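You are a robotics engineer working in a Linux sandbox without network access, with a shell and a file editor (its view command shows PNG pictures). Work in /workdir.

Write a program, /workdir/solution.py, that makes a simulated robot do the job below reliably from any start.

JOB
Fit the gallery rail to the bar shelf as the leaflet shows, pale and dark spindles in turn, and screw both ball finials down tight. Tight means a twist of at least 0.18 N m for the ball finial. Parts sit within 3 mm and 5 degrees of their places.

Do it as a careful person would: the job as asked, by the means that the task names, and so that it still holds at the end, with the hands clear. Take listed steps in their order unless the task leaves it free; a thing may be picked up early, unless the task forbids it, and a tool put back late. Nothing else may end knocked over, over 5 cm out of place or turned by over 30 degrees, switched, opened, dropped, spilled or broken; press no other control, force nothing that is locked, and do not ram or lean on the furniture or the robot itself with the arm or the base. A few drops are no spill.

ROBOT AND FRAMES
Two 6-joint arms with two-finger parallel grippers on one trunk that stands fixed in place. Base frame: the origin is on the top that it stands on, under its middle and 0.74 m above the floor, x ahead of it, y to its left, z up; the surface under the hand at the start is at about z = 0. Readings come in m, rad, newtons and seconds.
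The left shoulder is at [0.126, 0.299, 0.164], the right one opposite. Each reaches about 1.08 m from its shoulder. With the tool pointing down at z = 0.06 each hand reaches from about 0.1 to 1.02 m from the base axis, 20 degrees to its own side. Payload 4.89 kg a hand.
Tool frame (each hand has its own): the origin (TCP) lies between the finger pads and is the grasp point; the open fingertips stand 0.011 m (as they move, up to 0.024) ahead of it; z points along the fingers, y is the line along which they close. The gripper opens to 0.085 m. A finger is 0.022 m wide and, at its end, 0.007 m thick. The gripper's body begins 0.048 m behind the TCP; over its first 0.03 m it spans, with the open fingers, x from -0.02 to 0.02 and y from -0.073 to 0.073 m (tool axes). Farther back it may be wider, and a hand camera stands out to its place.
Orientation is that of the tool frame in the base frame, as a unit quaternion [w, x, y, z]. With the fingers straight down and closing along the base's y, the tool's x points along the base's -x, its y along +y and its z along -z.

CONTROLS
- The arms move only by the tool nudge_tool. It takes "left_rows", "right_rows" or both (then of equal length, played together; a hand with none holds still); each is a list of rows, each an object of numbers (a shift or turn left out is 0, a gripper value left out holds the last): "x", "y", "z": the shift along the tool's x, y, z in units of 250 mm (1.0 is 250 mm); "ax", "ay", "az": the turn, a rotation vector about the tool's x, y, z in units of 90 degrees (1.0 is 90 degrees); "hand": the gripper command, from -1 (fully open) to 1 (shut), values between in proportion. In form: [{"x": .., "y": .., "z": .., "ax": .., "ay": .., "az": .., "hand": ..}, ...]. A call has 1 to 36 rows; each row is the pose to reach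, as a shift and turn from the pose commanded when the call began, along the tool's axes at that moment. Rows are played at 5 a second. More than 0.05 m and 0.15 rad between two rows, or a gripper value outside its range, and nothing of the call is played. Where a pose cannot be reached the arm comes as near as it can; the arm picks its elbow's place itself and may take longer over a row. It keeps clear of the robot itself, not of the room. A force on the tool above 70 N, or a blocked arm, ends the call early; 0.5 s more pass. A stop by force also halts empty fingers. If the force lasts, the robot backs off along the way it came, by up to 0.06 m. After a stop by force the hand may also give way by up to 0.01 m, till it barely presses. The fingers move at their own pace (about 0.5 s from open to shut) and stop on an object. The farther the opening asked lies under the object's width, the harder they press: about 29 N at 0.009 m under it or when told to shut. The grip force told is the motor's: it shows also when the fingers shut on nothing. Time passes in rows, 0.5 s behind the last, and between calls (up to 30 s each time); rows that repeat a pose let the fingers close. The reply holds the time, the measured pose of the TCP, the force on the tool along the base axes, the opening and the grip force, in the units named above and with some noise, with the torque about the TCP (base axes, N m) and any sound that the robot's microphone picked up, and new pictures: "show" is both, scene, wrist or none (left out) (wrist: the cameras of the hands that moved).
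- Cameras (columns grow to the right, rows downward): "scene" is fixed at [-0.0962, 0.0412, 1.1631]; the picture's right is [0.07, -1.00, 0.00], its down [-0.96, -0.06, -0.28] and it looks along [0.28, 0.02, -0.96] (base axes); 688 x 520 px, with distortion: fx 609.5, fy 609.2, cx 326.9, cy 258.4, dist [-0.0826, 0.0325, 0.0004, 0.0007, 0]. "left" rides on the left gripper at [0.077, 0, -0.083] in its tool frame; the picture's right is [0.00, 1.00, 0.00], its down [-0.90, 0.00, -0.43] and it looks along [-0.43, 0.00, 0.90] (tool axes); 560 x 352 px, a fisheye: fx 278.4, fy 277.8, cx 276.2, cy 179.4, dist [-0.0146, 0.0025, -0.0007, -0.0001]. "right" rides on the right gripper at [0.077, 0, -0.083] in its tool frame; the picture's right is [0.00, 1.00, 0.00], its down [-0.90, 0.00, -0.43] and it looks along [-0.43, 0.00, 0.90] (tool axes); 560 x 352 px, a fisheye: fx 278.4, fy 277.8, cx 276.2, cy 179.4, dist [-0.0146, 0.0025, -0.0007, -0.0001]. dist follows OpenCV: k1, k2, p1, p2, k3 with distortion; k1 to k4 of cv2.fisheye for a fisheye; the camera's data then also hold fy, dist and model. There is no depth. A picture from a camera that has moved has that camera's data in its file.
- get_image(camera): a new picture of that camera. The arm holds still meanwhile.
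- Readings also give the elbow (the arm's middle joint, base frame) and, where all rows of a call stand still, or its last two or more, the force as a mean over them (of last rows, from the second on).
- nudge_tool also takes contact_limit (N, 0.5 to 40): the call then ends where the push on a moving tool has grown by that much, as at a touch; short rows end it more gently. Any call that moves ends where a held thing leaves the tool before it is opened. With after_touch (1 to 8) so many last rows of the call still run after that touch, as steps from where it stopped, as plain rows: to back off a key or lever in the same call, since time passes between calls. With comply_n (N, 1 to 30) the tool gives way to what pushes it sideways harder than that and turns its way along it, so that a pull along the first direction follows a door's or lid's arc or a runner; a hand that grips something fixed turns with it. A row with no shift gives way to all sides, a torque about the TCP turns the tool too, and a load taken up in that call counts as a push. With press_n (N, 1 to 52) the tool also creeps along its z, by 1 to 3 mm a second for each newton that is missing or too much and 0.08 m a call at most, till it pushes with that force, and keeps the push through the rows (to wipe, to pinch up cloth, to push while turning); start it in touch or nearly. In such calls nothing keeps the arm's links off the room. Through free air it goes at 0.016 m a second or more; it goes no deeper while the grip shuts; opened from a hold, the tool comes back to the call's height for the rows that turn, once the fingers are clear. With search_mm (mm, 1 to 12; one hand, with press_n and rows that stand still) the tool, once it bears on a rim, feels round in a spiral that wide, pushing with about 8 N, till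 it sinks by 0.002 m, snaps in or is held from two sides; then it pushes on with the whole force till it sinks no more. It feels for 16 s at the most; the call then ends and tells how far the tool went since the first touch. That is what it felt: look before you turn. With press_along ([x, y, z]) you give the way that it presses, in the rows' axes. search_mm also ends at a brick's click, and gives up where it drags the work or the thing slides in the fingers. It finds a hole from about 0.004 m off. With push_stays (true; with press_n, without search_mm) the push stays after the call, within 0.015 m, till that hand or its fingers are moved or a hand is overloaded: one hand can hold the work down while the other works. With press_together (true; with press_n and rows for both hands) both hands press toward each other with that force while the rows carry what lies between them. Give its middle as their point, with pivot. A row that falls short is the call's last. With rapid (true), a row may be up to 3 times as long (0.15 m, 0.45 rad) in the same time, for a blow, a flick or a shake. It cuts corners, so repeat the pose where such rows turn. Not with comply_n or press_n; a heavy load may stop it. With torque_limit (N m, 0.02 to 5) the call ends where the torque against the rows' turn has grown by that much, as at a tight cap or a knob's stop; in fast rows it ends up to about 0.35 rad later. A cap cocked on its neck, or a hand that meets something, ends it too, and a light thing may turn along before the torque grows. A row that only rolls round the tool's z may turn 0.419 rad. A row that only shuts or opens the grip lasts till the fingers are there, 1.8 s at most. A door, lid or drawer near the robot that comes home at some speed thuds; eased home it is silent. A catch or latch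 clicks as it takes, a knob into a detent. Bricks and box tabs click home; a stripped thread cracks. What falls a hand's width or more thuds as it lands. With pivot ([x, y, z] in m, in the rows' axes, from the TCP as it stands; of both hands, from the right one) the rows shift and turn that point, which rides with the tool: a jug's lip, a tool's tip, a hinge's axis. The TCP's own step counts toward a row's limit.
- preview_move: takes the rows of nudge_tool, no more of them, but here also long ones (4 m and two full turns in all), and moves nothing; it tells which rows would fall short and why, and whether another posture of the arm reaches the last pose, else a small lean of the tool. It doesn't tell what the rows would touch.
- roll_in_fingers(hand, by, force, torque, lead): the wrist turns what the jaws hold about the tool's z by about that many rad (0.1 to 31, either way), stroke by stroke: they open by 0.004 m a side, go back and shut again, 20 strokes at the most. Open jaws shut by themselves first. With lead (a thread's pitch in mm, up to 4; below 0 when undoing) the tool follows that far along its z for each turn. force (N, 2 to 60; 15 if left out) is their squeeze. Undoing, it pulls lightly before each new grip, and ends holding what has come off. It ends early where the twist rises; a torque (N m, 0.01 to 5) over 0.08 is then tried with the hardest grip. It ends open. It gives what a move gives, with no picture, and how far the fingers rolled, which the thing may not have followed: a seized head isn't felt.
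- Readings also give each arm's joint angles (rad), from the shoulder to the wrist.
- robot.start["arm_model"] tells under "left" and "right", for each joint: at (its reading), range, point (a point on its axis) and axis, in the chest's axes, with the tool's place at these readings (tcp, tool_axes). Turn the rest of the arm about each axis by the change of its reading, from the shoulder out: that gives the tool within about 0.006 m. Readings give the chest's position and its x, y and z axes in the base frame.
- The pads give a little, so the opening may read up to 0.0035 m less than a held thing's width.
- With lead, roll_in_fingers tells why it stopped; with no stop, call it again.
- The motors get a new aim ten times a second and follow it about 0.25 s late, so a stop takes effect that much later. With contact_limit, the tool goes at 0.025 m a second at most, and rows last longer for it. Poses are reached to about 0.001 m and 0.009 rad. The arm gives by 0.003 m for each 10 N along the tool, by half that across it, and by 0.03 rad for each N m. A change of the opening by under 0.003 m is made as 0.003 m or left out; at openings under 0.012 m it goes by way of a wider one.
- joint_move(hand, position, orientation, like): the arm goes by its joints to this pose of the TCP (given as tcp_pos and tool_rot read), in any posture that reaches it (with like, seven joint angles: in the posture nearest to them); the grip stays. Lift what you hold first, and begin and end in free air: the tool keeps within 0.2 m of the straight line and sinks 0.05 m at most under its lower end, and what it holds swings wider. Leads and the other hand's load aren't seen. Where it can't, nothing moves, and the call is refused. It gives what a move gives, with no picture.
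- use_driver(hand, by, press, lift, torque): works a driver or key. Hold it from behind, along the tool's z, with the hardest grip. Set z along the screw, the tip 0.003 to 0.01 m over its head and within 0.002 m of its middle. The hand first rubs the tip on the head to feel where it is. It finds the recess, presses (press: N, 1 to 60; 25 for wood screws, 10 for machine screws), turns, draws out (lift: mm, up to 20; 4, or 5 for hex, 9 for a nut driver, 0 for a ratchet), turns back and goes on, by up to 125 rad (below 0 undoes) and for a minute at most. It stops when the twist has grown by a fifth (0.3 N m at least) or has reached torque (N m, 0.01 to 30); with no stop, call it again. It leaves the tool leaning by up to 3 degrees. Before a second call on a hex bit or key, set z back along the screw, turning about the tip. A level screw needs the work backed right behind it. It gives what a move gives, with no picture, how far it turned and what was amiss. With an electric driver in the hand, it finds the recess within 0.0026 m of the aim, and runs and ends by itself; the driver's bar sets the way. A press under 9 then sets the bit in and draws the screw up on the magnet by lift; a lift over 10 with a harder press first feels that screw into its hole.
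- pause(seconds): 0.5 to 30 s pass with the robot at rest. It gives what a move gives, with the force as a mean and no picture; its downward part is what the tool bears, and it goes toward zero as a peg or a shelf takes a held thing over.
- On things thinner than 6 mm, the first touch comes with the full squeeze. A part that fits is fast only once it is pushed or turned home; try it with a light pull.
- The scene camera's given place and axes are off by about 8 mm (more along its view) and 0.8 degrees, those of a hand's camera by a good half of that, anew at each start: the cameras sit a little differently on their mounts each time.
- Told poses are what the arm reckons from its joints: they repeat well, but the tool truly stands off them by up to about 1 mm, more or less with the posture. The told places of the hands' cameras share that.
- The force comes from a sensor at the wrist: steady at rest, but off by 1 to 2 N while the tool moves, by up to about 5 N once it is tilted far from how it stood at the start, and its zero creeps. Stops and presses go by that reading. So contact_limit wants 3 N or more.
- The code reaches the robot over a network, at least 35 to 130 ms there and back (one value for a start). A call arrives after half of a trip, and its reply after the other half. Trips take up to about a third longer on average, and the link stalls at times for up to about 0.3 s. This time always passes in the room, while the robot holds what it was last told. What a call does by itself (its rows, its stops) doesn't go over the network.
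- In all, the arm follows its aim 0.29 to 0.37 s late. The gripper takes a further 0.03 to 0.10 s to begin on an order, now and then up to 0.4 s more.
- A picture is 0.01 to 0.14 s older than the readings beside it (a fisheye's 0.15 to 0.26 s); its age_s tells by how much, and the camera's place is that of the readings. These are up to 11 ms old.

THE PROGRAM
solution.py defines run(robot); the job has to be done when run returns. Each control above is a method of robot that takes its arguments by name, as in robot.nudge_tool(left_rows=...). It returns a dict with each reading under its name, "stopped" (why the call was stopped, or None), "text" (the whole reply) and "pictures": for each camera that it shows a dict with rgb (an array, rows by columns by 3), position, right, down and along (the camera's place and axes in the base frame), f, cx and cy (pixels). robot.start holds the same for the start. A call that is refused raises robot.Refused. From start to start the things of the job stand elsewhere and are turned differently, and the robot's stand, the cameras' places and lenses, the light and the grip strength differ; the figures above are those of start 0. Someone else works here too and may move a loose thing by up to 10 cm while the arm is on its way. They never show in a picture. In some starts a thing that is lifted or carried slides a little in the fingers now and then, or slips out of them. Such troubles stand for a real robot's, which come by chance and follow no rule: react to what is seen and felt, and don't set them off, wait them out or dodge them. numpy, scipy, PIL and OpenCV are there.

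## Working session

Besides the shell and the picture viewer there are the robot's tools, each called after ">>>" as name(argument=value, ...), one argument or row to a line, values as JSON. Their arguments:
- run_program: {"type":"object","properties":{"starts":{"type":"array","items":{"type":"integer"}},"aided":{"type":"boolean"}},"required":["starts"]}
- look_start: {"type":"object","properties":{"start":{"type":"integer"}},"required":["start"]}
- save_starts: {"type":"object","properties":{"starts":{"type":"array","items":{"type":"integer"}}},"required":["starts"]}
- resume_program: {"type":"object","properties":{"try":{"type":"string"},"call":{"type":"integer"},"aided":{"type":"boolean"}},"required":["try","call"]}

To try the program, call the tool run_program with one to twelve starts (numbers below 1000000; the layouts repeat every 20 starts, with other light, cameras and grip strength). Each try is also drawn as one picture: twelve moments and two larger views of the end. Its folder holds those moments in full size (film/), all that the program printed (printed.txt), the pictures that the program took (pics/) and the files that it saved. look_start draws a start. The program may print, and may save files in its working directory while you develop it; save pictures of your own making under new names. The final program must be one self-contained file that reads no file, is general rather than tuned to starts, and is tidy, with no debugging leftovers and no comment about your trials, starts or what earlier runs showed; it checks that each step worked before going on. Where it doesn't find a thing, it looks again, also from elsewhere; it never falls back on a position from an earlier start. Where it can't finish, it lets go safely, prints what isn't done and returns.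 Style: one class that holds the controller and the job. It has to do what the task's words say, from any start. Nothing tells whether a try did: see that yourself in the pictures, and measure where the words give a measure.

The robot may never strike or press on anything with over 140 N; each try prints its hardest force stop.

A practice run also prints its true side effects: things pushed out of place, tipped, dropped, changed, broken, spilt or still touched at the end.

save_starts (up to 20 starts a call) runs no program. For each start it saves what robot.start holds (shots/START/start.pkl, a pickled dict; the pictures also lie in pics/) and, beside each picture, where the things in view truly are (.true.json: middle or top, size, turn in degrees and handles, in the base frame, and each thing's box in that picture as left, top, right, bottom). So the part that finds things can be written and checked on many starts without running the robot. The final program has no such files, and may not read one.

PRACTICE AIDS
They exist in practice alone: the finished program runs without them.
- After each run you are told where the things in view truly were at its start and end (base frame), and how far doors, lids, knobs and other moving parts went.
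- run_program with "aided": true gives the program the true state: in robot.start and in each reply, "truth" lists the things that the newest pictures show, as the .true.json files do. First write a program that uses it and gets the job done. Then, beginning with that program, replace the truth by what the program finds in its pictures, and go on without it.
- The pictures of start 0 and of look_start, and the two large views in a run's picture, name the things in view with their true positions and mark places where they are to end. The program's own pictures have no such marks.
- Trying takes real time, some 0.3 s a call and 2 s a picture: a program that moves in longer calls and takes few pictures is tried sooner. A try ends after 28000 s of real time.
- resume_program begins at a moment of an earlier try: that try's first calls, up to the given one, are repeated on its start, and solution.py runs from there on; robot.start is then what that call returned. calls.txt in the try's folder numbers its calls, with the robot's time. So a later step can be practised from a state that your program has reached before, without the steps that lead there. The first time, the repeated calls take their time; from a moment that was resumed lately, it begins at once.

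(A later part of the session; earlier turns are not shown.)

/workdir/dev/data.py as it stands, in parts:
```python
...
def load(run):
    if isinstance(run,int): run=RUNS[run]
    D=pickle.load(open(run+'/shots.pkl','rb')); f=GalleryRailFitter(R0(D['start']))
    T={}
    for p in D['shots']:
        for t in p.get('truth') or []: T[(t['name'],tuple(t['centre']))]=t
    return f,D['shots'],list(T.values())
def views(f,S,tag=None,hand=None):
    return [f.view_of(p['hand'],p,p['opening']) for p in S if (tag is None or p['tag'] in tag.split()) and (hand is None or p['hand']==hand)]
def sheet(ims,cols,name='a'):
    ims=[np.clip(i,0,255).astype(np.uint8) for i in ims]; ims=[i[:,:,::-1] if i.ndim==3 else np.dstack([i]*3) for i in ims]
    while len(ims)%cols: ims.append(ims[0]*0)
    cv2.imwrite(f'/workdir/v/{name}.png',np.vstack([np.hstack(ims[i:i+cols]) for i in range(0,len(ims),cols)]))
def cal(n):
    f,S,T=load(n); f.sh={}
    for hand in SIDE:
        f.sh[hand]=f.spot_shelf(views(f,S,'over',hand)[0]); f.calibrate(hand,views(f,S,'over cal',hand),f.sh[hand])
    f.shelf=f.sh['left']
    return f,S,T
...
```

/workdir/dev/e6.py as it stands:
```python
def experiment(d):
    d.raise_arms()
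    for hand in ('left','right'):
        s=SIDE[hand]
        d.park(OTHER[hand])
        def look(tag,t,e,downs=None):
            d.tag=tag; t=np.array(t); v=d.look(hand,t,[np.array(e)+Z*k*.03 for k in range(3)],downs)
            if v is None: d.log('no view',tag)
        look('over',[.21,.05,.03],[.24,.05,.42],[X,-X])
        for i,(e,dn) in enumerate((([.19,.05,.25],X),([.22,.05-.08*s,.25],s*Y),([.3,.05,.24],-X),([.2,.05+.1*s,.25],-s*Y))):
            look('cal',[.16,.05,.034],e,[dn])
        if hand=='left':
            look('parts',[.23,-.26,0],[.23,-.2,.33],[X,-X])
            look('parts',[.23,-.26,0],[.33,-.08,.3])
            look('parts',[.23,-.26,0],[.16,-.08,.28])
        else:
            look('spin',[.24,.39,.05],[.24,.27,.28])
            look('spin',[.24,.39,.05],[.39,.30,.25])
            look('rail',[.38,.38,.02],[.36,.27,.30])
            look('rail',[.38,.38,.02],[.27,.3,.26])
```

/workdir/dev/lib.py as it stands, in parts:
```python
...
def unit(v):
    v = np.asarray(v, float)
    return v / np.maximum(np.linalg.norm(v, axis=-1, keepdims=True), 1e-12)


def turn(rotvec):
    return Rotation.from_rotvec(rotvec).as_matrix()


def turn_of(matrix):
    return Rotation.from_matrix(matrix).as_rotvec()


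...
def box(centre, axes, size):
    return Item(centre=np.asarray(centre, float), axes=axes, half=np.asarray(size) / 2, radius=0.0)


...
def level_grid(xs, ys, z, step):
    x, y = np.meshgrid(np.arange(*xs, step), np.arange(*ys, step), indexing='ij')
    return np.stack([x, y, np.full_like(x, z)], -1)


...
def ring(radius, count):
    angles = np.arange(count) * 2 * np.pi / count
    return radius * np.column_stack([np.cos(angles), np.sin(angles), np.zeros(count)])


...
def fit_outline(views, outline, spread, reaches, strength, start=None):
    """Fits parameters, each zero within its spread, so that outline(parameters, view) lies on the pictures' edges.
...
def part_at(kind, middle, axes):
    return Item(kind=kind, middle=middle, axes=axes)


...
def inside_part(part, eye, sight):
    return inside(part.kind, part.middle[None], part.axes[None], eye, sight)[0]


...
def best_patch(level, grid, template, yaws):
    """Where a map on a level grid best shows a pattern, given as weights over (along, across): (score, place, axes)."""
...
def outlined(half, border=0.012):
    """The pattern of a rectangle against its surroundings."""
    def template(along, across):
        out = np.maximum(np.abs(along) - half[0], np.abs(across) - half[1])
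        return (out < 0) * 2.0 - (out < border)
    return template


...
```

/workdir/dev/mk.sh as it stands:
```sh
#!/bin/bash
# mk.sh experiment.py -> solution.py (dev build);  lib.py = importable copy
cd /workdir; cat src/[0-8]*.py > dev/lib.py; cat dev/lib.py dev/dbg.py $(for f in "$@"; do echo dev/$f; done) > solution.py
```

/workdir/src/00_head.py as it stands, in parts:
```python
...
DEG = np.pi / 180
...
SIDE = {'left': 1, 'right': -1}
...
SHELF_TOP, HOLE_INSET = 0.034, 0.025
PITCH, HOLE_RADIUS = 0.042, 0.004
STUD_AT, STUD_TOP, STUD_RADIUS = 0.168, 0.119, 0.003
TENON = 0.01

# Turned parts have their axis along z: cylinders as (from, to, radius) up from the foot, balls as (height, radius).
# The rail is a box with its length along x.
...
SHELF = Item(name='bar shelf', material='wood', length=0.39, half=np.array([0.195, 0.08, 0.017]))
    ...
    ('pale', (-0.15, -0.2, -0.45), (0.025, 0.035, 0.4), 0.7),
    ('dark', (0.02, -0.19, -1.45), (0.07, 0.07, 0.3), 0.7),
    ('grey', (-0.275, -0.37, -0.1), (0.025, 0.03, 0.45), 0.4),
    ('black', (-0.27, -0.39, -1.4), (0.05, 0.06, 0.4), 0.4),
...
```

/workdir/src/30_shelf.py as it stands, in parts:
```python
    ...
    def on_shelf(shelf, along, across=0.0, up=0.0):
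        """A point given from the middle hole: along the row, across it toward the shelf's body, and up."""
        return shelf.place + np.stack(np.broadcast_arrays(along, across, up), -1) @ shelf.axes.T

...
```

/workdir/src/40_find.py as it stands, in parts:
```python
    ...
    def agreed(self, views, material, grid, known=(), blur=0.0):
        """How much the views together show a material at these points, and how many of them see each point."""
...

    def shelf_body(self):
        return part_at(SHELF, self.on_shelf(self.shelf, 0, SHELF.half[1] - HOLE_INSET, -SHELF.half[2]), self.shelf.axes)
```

View /workdir/v/a.png

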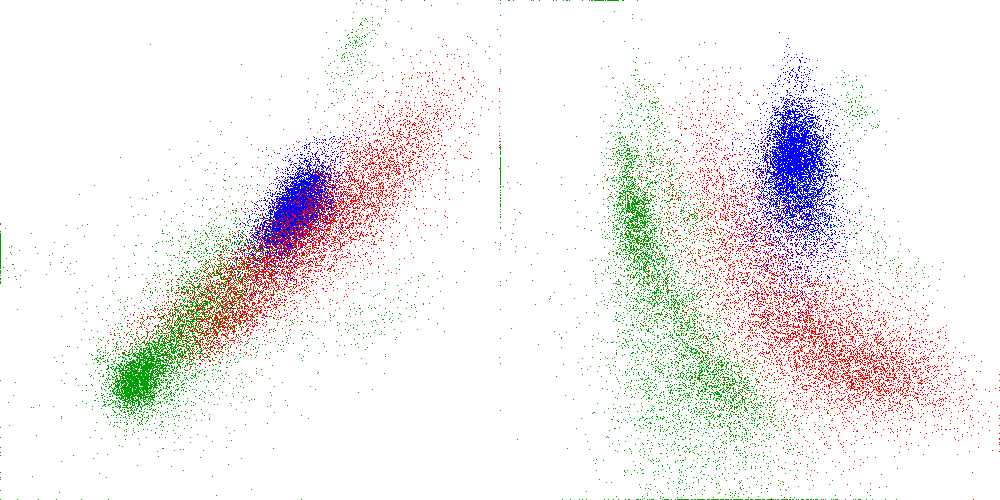

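```bash
cd /workdir && python - <<'EOF'
s=open('src/00_head.py').read()
s=s.replace("""    ('dark', (0.02, -0.19, -1.45), (0.07, 0.07, 0.3), 0.7),
""","""    ('dark', (0.03, -0.18, -1.45), (0.065, 0.06, 0.28), 0.8),
    ('dark', (-0.11, -0.3, -0.85), (0.035, 0.035, 0.35), 0.7),
""").replace("""    ('mat',""","""    ('black', (-0.14, -0.3, -1.75), (0.05, 0.055, 0.25), 0.7),
    ('mat',""")
open('src/00_head.py','w').write(s)
s=open('src/30_shelf.py').read()
s+='''
    def shelf_body(self):
        return part_at(SHELF, self.on_shelf(self.shelf, 0, SHELF.half[1] - HOLE_INSET, -SHELF.half[2]), self.shelf.axes)

    def fit_shelf(self, views, shelf, known):
        """The shelf's pose by its top's edges and its open holes, from a guess; and how much of them was seen."""
        long, short = np.arange(-0.18, 0.181, 0.008), np.arange(-0.01, 0.121, 0.005)
        edges = [(long, -HOLE_INSET, Y), (long, 2 * SHELF.half[1] - HOLE_INSET, -Y),
                 (-SHELF.half[0], short, X), (SHELF.half[0], short, -X)]
        edges = [(np.column_stack(np.broadcast_arrays(along, across, 0)), inward) for along, across, inward in edges]
        rim = np.tile(ring(1, 16), (7, 1))
        points = np.vstack([line for line, _ in edges]
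                           + [np.repeat(np.arange(-3, 4) * PITCH, 16)[:, None] * X + (HOLE_RADIUS - 0.0003) * rim])
        toward_wood = np.vstack([np.tile(inward, (len(line), 1)) for line, inward in edges] + [rim])

        def placed(p):
            return Item(place=shelf.place + np.append(p[:2], 0), axes=turn(p[2] * Z) @ shelf.axes)

        for view in views:
            sight = unit(self.on_shelf(shelf, *points.T) - view.eye)
            view.unhidden = np.all([inside_part(part, view.eye, sight) < -0.003 for part in known] + [sight[:, 2] < 0], 0)

        def outline(p, view):
            return view, self.on_shelf(placed(p), *points.T), toward_wood @ placed(p).axes.T, view.unhidden

        p, share = fit_outline(views, outline, np.array([0.005, 0.005, 0.03]), (6, 3, 1.5, 1.5), darker_inside)
        return placed(p), share

    def spot_moved_shelf(self, views):
        """The shelf's rough pose by its outline alone, turned as little as may be from how it stood."""
        body = self.shelf_body()
        grid = level_grid((-0.25, 0.25), (-0.35, 0.35), 0, 0.003) + body.middle + SHELF.half[2] * Z
        yaws = turn_of(body.axes)[2] + np.arange(-40, 41, 1.5) * DEG
        _, place, axes = best_patch(self.agreed(views, 'wood', grid)[0], grid, outlined(SHELF.half), yaws)
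        return Item(place=place - (SHELF.half[1] - HOLE_INSET) * axes[:, 1], axes=axes)
'''
open('src/30_shelf.py','w').write(s)
s=open('src/40_find.py').read()
s=s[:s.index("    def shelf_body")]+'''    def find_leaflet(self, view):
        """The leaflet stands like a roof on the bench: its front board leans back from the edge where the paper begins."""
        def front_edge(along, back):
            return ((np.abs(along) < 0.21) & (back > 0) & (back < 0.03)) * 2.0 - ((np.abs(along) < 0.228) & (np.abs(back) < 0.03))

        grid = level_grid((0.3, 0.65), (-0.7, 0.1), 0, 0.004)
        paper = self.agreed([view], 'grey', grid)[0]
        score, place, axes = best_patch(paper, grid, front_edge, np.arange(-110, -69, 1.5) * DEG)
        self.score=score; self.leaf=(place,axes)
        if score > 0.35:
            leaning = axes @ turn(-LEAFLET_LEAN * X)
            self.things['leaflet'] = [box(place + leaning @ [0, 0.08, 0.143], leaning, [0.44, 0.172, 0.3])]

    def map_clutter(self, views, centre, radius):
        """Points on the low things near a part that the fingers should keep off: boards, rests and the duster."""
        points = []
        for material, z in (('grey', 0.006), ('cloth', 0.006), ('cloth', 0.014), ('cloth', 0.022), ('cloth', 0.03)):
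            grid = level_grid((-radius, radius), (-radius, radius), z, 0.004) + centre * [1, 1, 0]
            share, seen = self.agreed(views, material, grid)
            solid = cv2.morphologyEx(np.uint8((share > 0.6) & (seen >= 1)), cv2.MORPH_OPEN, np.ones((2, 2)))
            points.append(grid[solid > 0])
        return np.vstack(points)
'''
open('src/40_find.py','w').write(s)
s=open('src/00_head.py').read()
s=s.replace("TENON = 0.01\n","TENON = 0.01\nLEAFLET_LEAN = 21 * DEG\n")
open('src/00_head.py','w').write(s)
EOF
dev/mk.sh e6.py; cd dev; python t.py s | cut -d'|' -f3- | sed 's/ | s/;/g; s/\/0 / /g' | head -8 &
cat > t1.py <<'EOF'
from data import *
import time
for n in range(20):
    f,S,T=cal(n); s='%2d'%n; rg=np.random.default_rng(n)
    for hand in SIDE:
      sh=f.sh[hand]
      for v in views(f,S,'cal',hand)[:2]:
        g=Item(place=sh.place+[*rg.normal(0,.002,2),0],axes=turn(rg.normal(0,.01)*Z)@sh.axes)
        r,share=f.fit_shelf([v],g,[]); s+=' | %.1f %.1f %.2f s%.2f'%(*((r.place-sh.place)@sh.axes*1000)[:2],turn_of(r.axes@sh.axes.T)[2]/DEG,share)
    t0=time.time(); f.shelf=Item(place=sh.place+[.06,-.08,0],axes=turn(.3*Z)@sh.axes); r=f.spot_moved_shelf(views(f,S,'over',hand))
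    s+=' || %.0f %.0f %.1f %.1fs'%(*((r.place-sh.place)*1000)[:2],turn_of(r.axes@sh.axes.T)[2]/DEG,time.time()-t0)
    print(s)
EOF
python t1.py > ../v/r.txt; wait; cat ../v/r.txt
```

```text
 s -1 1 2 t3 m0.86; -0 0 2 t4 m0.87; -0 -0 2 t2 m0.90; -0 0 2 t1 m0.90[]; -1 2 2 t4 m0.73; -1 2 1 t2 m0.73; -1 1 0 t2 m0.77[0.4] 2.8s
 s -1 0 -0 t1 m0.90; -1 0 0 t1 m0.87; -1 -0 -0 t0 m0.92; -0 -0 0 t1 m0.91[]; -0 0 1 t3 m0.77; -0 0 -1 t1 m0.80; -0 -0 -0 t0 m0.79[0.28] 2.6s
 s 0 3 0 t2 m0.81; 1 1 2 t3 m0.83; 0 1 2 t0 m0.87; 0 1 1 t1 m0.86[]; 1 2 1 t0 m0.70; 0 2 0 t1 m0.79; 0 2 -0 t0 m0.78[0.29] 2.9s
 s -0 1 2 t3 m0.84; 0 -1 3 t3 m0.85; -0 -0 2 t2 m0.90; 0 -0 2 t1 m0.89[]; -1 2 2 t5 m0.74; -0 1 1 t2 m0.72; -0 1 -0 t2 m0.76[] 1.7s
 s -1 1 1 t3 m0.83; -0 0 2 t3 m0.84; -0 -0 2 t2 m0.88; -0 0 1 t1 m0.88[]; -1 1 1 t4 m0.74; -1 1 1 t0 m0.75; -1 1 0 t1 m0.84[] 1.5s
 s -1 0 0 t3 m0.79; -0 -0 1 t2 m0.85; -0 0 0 t1 m0.87; -0 1 0 t1 m0.86[]; -1 1 -1 t4 m0.78; -0 0 -0 t1 m0.75; -0 1 -1 t1 m0.81[] 1.5s
 s 0 1 1 t3 m0.79; -0 0 1 t3 m0.81; 0 0 2 t3 m0.84; 0 0 2 t3 m0.77[]; 0 2 -1 t176 m0.66; 0 1 0 t1 m0.77; 0 1 1 t1 m0.79[0.33] 1.7s
 s -1 -0 1 t3 m0.84; 1 -0 2 t2 m0.86; 0 -0 2 t1 m0.86; 0 0 1 t0 m0.89[]; -1 1 0 t5 m0.71; -0 1 -0 t0 m0.70; -1 1 -1 t2 m0.77[] 1.4s
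 0 | 0.0 0.0 0.02 s0.97 | -0.2 -0.2 -0.06 s0.99 | 0.1 -0.1 0.01 s0.98 | -0.1 0.1 -0.09 s0.96 || 1 -2 -0.3 0.2s
 1 | 0.1 -0.0 0.03 s0.99 | -0.3 -0.2 -0.05 s0.97 | -0.1 -0.0 0.02 s0.98 | -0.2 -0.0 -0.01 s0.99 || 3 -2 -0.3 0.3s
 2 | -0.1 0.0 0.04 s0.98 | 0.0 0.1 0.03 s0.99 | 0.0 -0.1 0.05 s0.96 | -0.1 0.1 -0.02 s0.90 || 3 -2 -0.3 0.2s
 3 | -0.0 -0.0 0.06 s0.97 | -0.2 -0.1 -0.01 s0.99 | 0.1 -0.1 0.00 s0.94 | -0.1 -0.1 -0.02 s0.95 || 1 -2 -0.3 0.2s
 4 | -0.1 -0.0 0.05 s0.99 | -0.0 -0.0 -0.02 s0.98 | 0.0 0.0 -0.00 s0.98 | -0.2 0.4 -0.08 s0.98 || 2 -2 -0.3 0.2s
 5 | 0.1 -0.1 0.03 s0.99 | -0.1 -0.1 -0.01 s0.99 | -0.1 0.1 0.07 s0.98 | 0.1 -0.1 -0.01 s0.99 || 3 -2 -0.3 0.2s
 6 | -0.2 -0.0 0.08 s0.99 | -0.0 -0.1 0.08 s0.95 | -0.3 0.0 0.05 s0.98 | 0.2 -0.2 -0.04 s0.98 || 1 -3 -0.3 0.2s
 7 | 0.1 -0.0 -0.02 s0.98 | 0.1 -0.1 -0.04 s1.00 | -0.1 -0.0 0.00 s0.99 | 0.1 -0.0 -0.00 s0.98 || 3 -2 -0.3 0.4s
 8 | -0.2 -0.0 0.04 s0.99 | 0.1 -0.0 -0.04 s0.98 | -0.1 0.0 0.06 s0.98 | -0.0 -0.1 0.00 s0.98 || 0 -5 -0.3 0.2s
 9 | -0.0 0.0 0.02 s0.98 | -0.2 -0.2 -0.01 s0.99 | 0.1 -0.1 0.02 s0.94 | 0.1 0.0 -0.04 s0.98 || 2 -3 -0.3 0.2s
10 | 0.0 -0.0 0.04 s0.98 | -0.1 -0.1 -0.03 s0.99 | 0.1 -0.0 0.09 s0.99 | 0.2 0.1 -0.03 s0.97 || 1 -2 -0.3 0.2s
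11 | -0.0 -0.1 0.03 s0.98 | -0.1 -0.1 0.03 s0.99 | -0.1 -0.1 0.01 s0.96 | 0.0 0.0 -0.10 s0.98 || 1 -2 -0.3 0.2s
12 | 0.1 -0.1 0.02 s0.98 | -0.1 -0.0 -0.02 s0.98 | -0.3 -0.0 0.02 s0.99 | 0.1 0.1 -0.03 s0.98 || 2 -2 -0.3 0.2s
13 | -0.0 0.0 0.02 s0.98 | -0.0 -0.3 0.03 s0.99 | 0.0 -0.1 -0.00 s0.94 | -0.1 0.0 -0.06 s0.95 || 3 -4 1.2 0.2s
14 | -0.0 -0.0 0.04 s0.96 | -0.1 -0.2 0.08 s0.95 | -0.1 -0.0 0.05 s0.99 | 0.2 -0.1 -0.10 s0.99 || 1 -5 -0.3 0.2s
15 | 0.1 -0.0 0.02 s0.97 | -0.2 -0.2 0.04 s0.99 | -0.1 -0.0 0.05 s0.97 | 0.0 -0.0 -0.02 s0.96 || 3 -3 -0.3 0.2s
16 | -0.1 0.1 0.04 s0.96 | -0.0 -0.1 -0.01 s0.99 | -0.2 -0.0 0.03 s0.97 | 0.1 0.0 -0.12 s0.95 || 1 -2 -0.3 0.2s
17 | 0.1 -0.1 0.04 s0.97 | -0.1 -0.1 0.00 s0.98 | -0.1 -0.1 0.03 s0.98 | 0.0 0.1 -0.03 s0.98 || 2 -2 -0.3 0.2s
18 | -0.2 -0.1 0.04 s0.98 | 0.0 0.1 0.02 s0.99 | -0.1 -0.1 0.02 s0.98 | 0.1 0.0 -0.04 s0.98 || 3 -2 -0.3 0.2s
19 | -0.1 0.0 0.06 s0.98 | 0.0 0.0 -0.02 s0.97 | -0.0 -0.1 0.08 s0.98 | 0.2 0.0 -0.03 s0.91 || 2 -2 -0.3 0.3s
```

```bash
cd /workdir/dev; cat > t1.py <<'EOF'
from data import *
f,S,T=load(3)
for p in S:
    if p['tag'] in('parts','spin','rail'): print(p['tag'],np.array(p['position']),np.array(p['along']),np.array(p['down']))
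ims=[]
for r in ('014_start9','017_start9'):
    D=pickle.load(open('/workdir/runs/%s/shots.pkl'%r,'rb')); print([p['tag'] for p in D['shots']])
    ims+=[p['rgb'] for p in D['shots'] if p['tag'] in('heldrail','f')][:2]
    ims+=[p['rgb'] for p in D['shots'] if p['tag'] in('r',)][:1]
sheet(ims[:6],3)
EOF
python t1.py
```

```text
parts [ 0.2293 -0.2     0.3302] [-0.1714 -0.176  -0.9693] [-0.9852  0.0313  0.1685]
parts [ 0.3295 -0.0805  0.3001] [-0.4183 -0.5347 -0.7342] [-0.7763 -0.2093  0.5946]
parts [ 0.1596 -0.0797  0.2801] [ 0.0953 -0.6461 -0.7573] [-0.6393 -0.6228  0.4509]
spin [0.2405 0.27   0.2797] [-0.1734  0.4564 -0.8727] [-0.9848 -0.0803  0.1537]
spin [0.3899 0.2995 0.2502] [-0.6927  0.3019 -0.655 ] [-0.7213 -0.2858  0.6309]
rail [0.359  0.2696 0.3002] [-0.1034  0.3702 -0.9232] [-0.9946 -0.0384  0.096 ]
rail [0.2695 0.2999 0.2603] [ 0.2386  0.3103 -0.9202] [-0.9711  0.0728 -0.2272]
['heldpost', 'heldpost', 'end', 'rail', 'rail', 'heldrail', 'heldrail']
['heldpost', 'heldpost', 'heldrail', 'heldrail', 'r', 'r', 'r', 'r', 'r', 'r', 'r', 'r', 'r', 'r', 'r', 'r', 'r', 'r', 'r', 'r', 'r', 'r', 'r', 'r', 'r', 'r', 'r', 'r', 'r', 'f', 'f', 'f', 'f', 'f', 'f']
```

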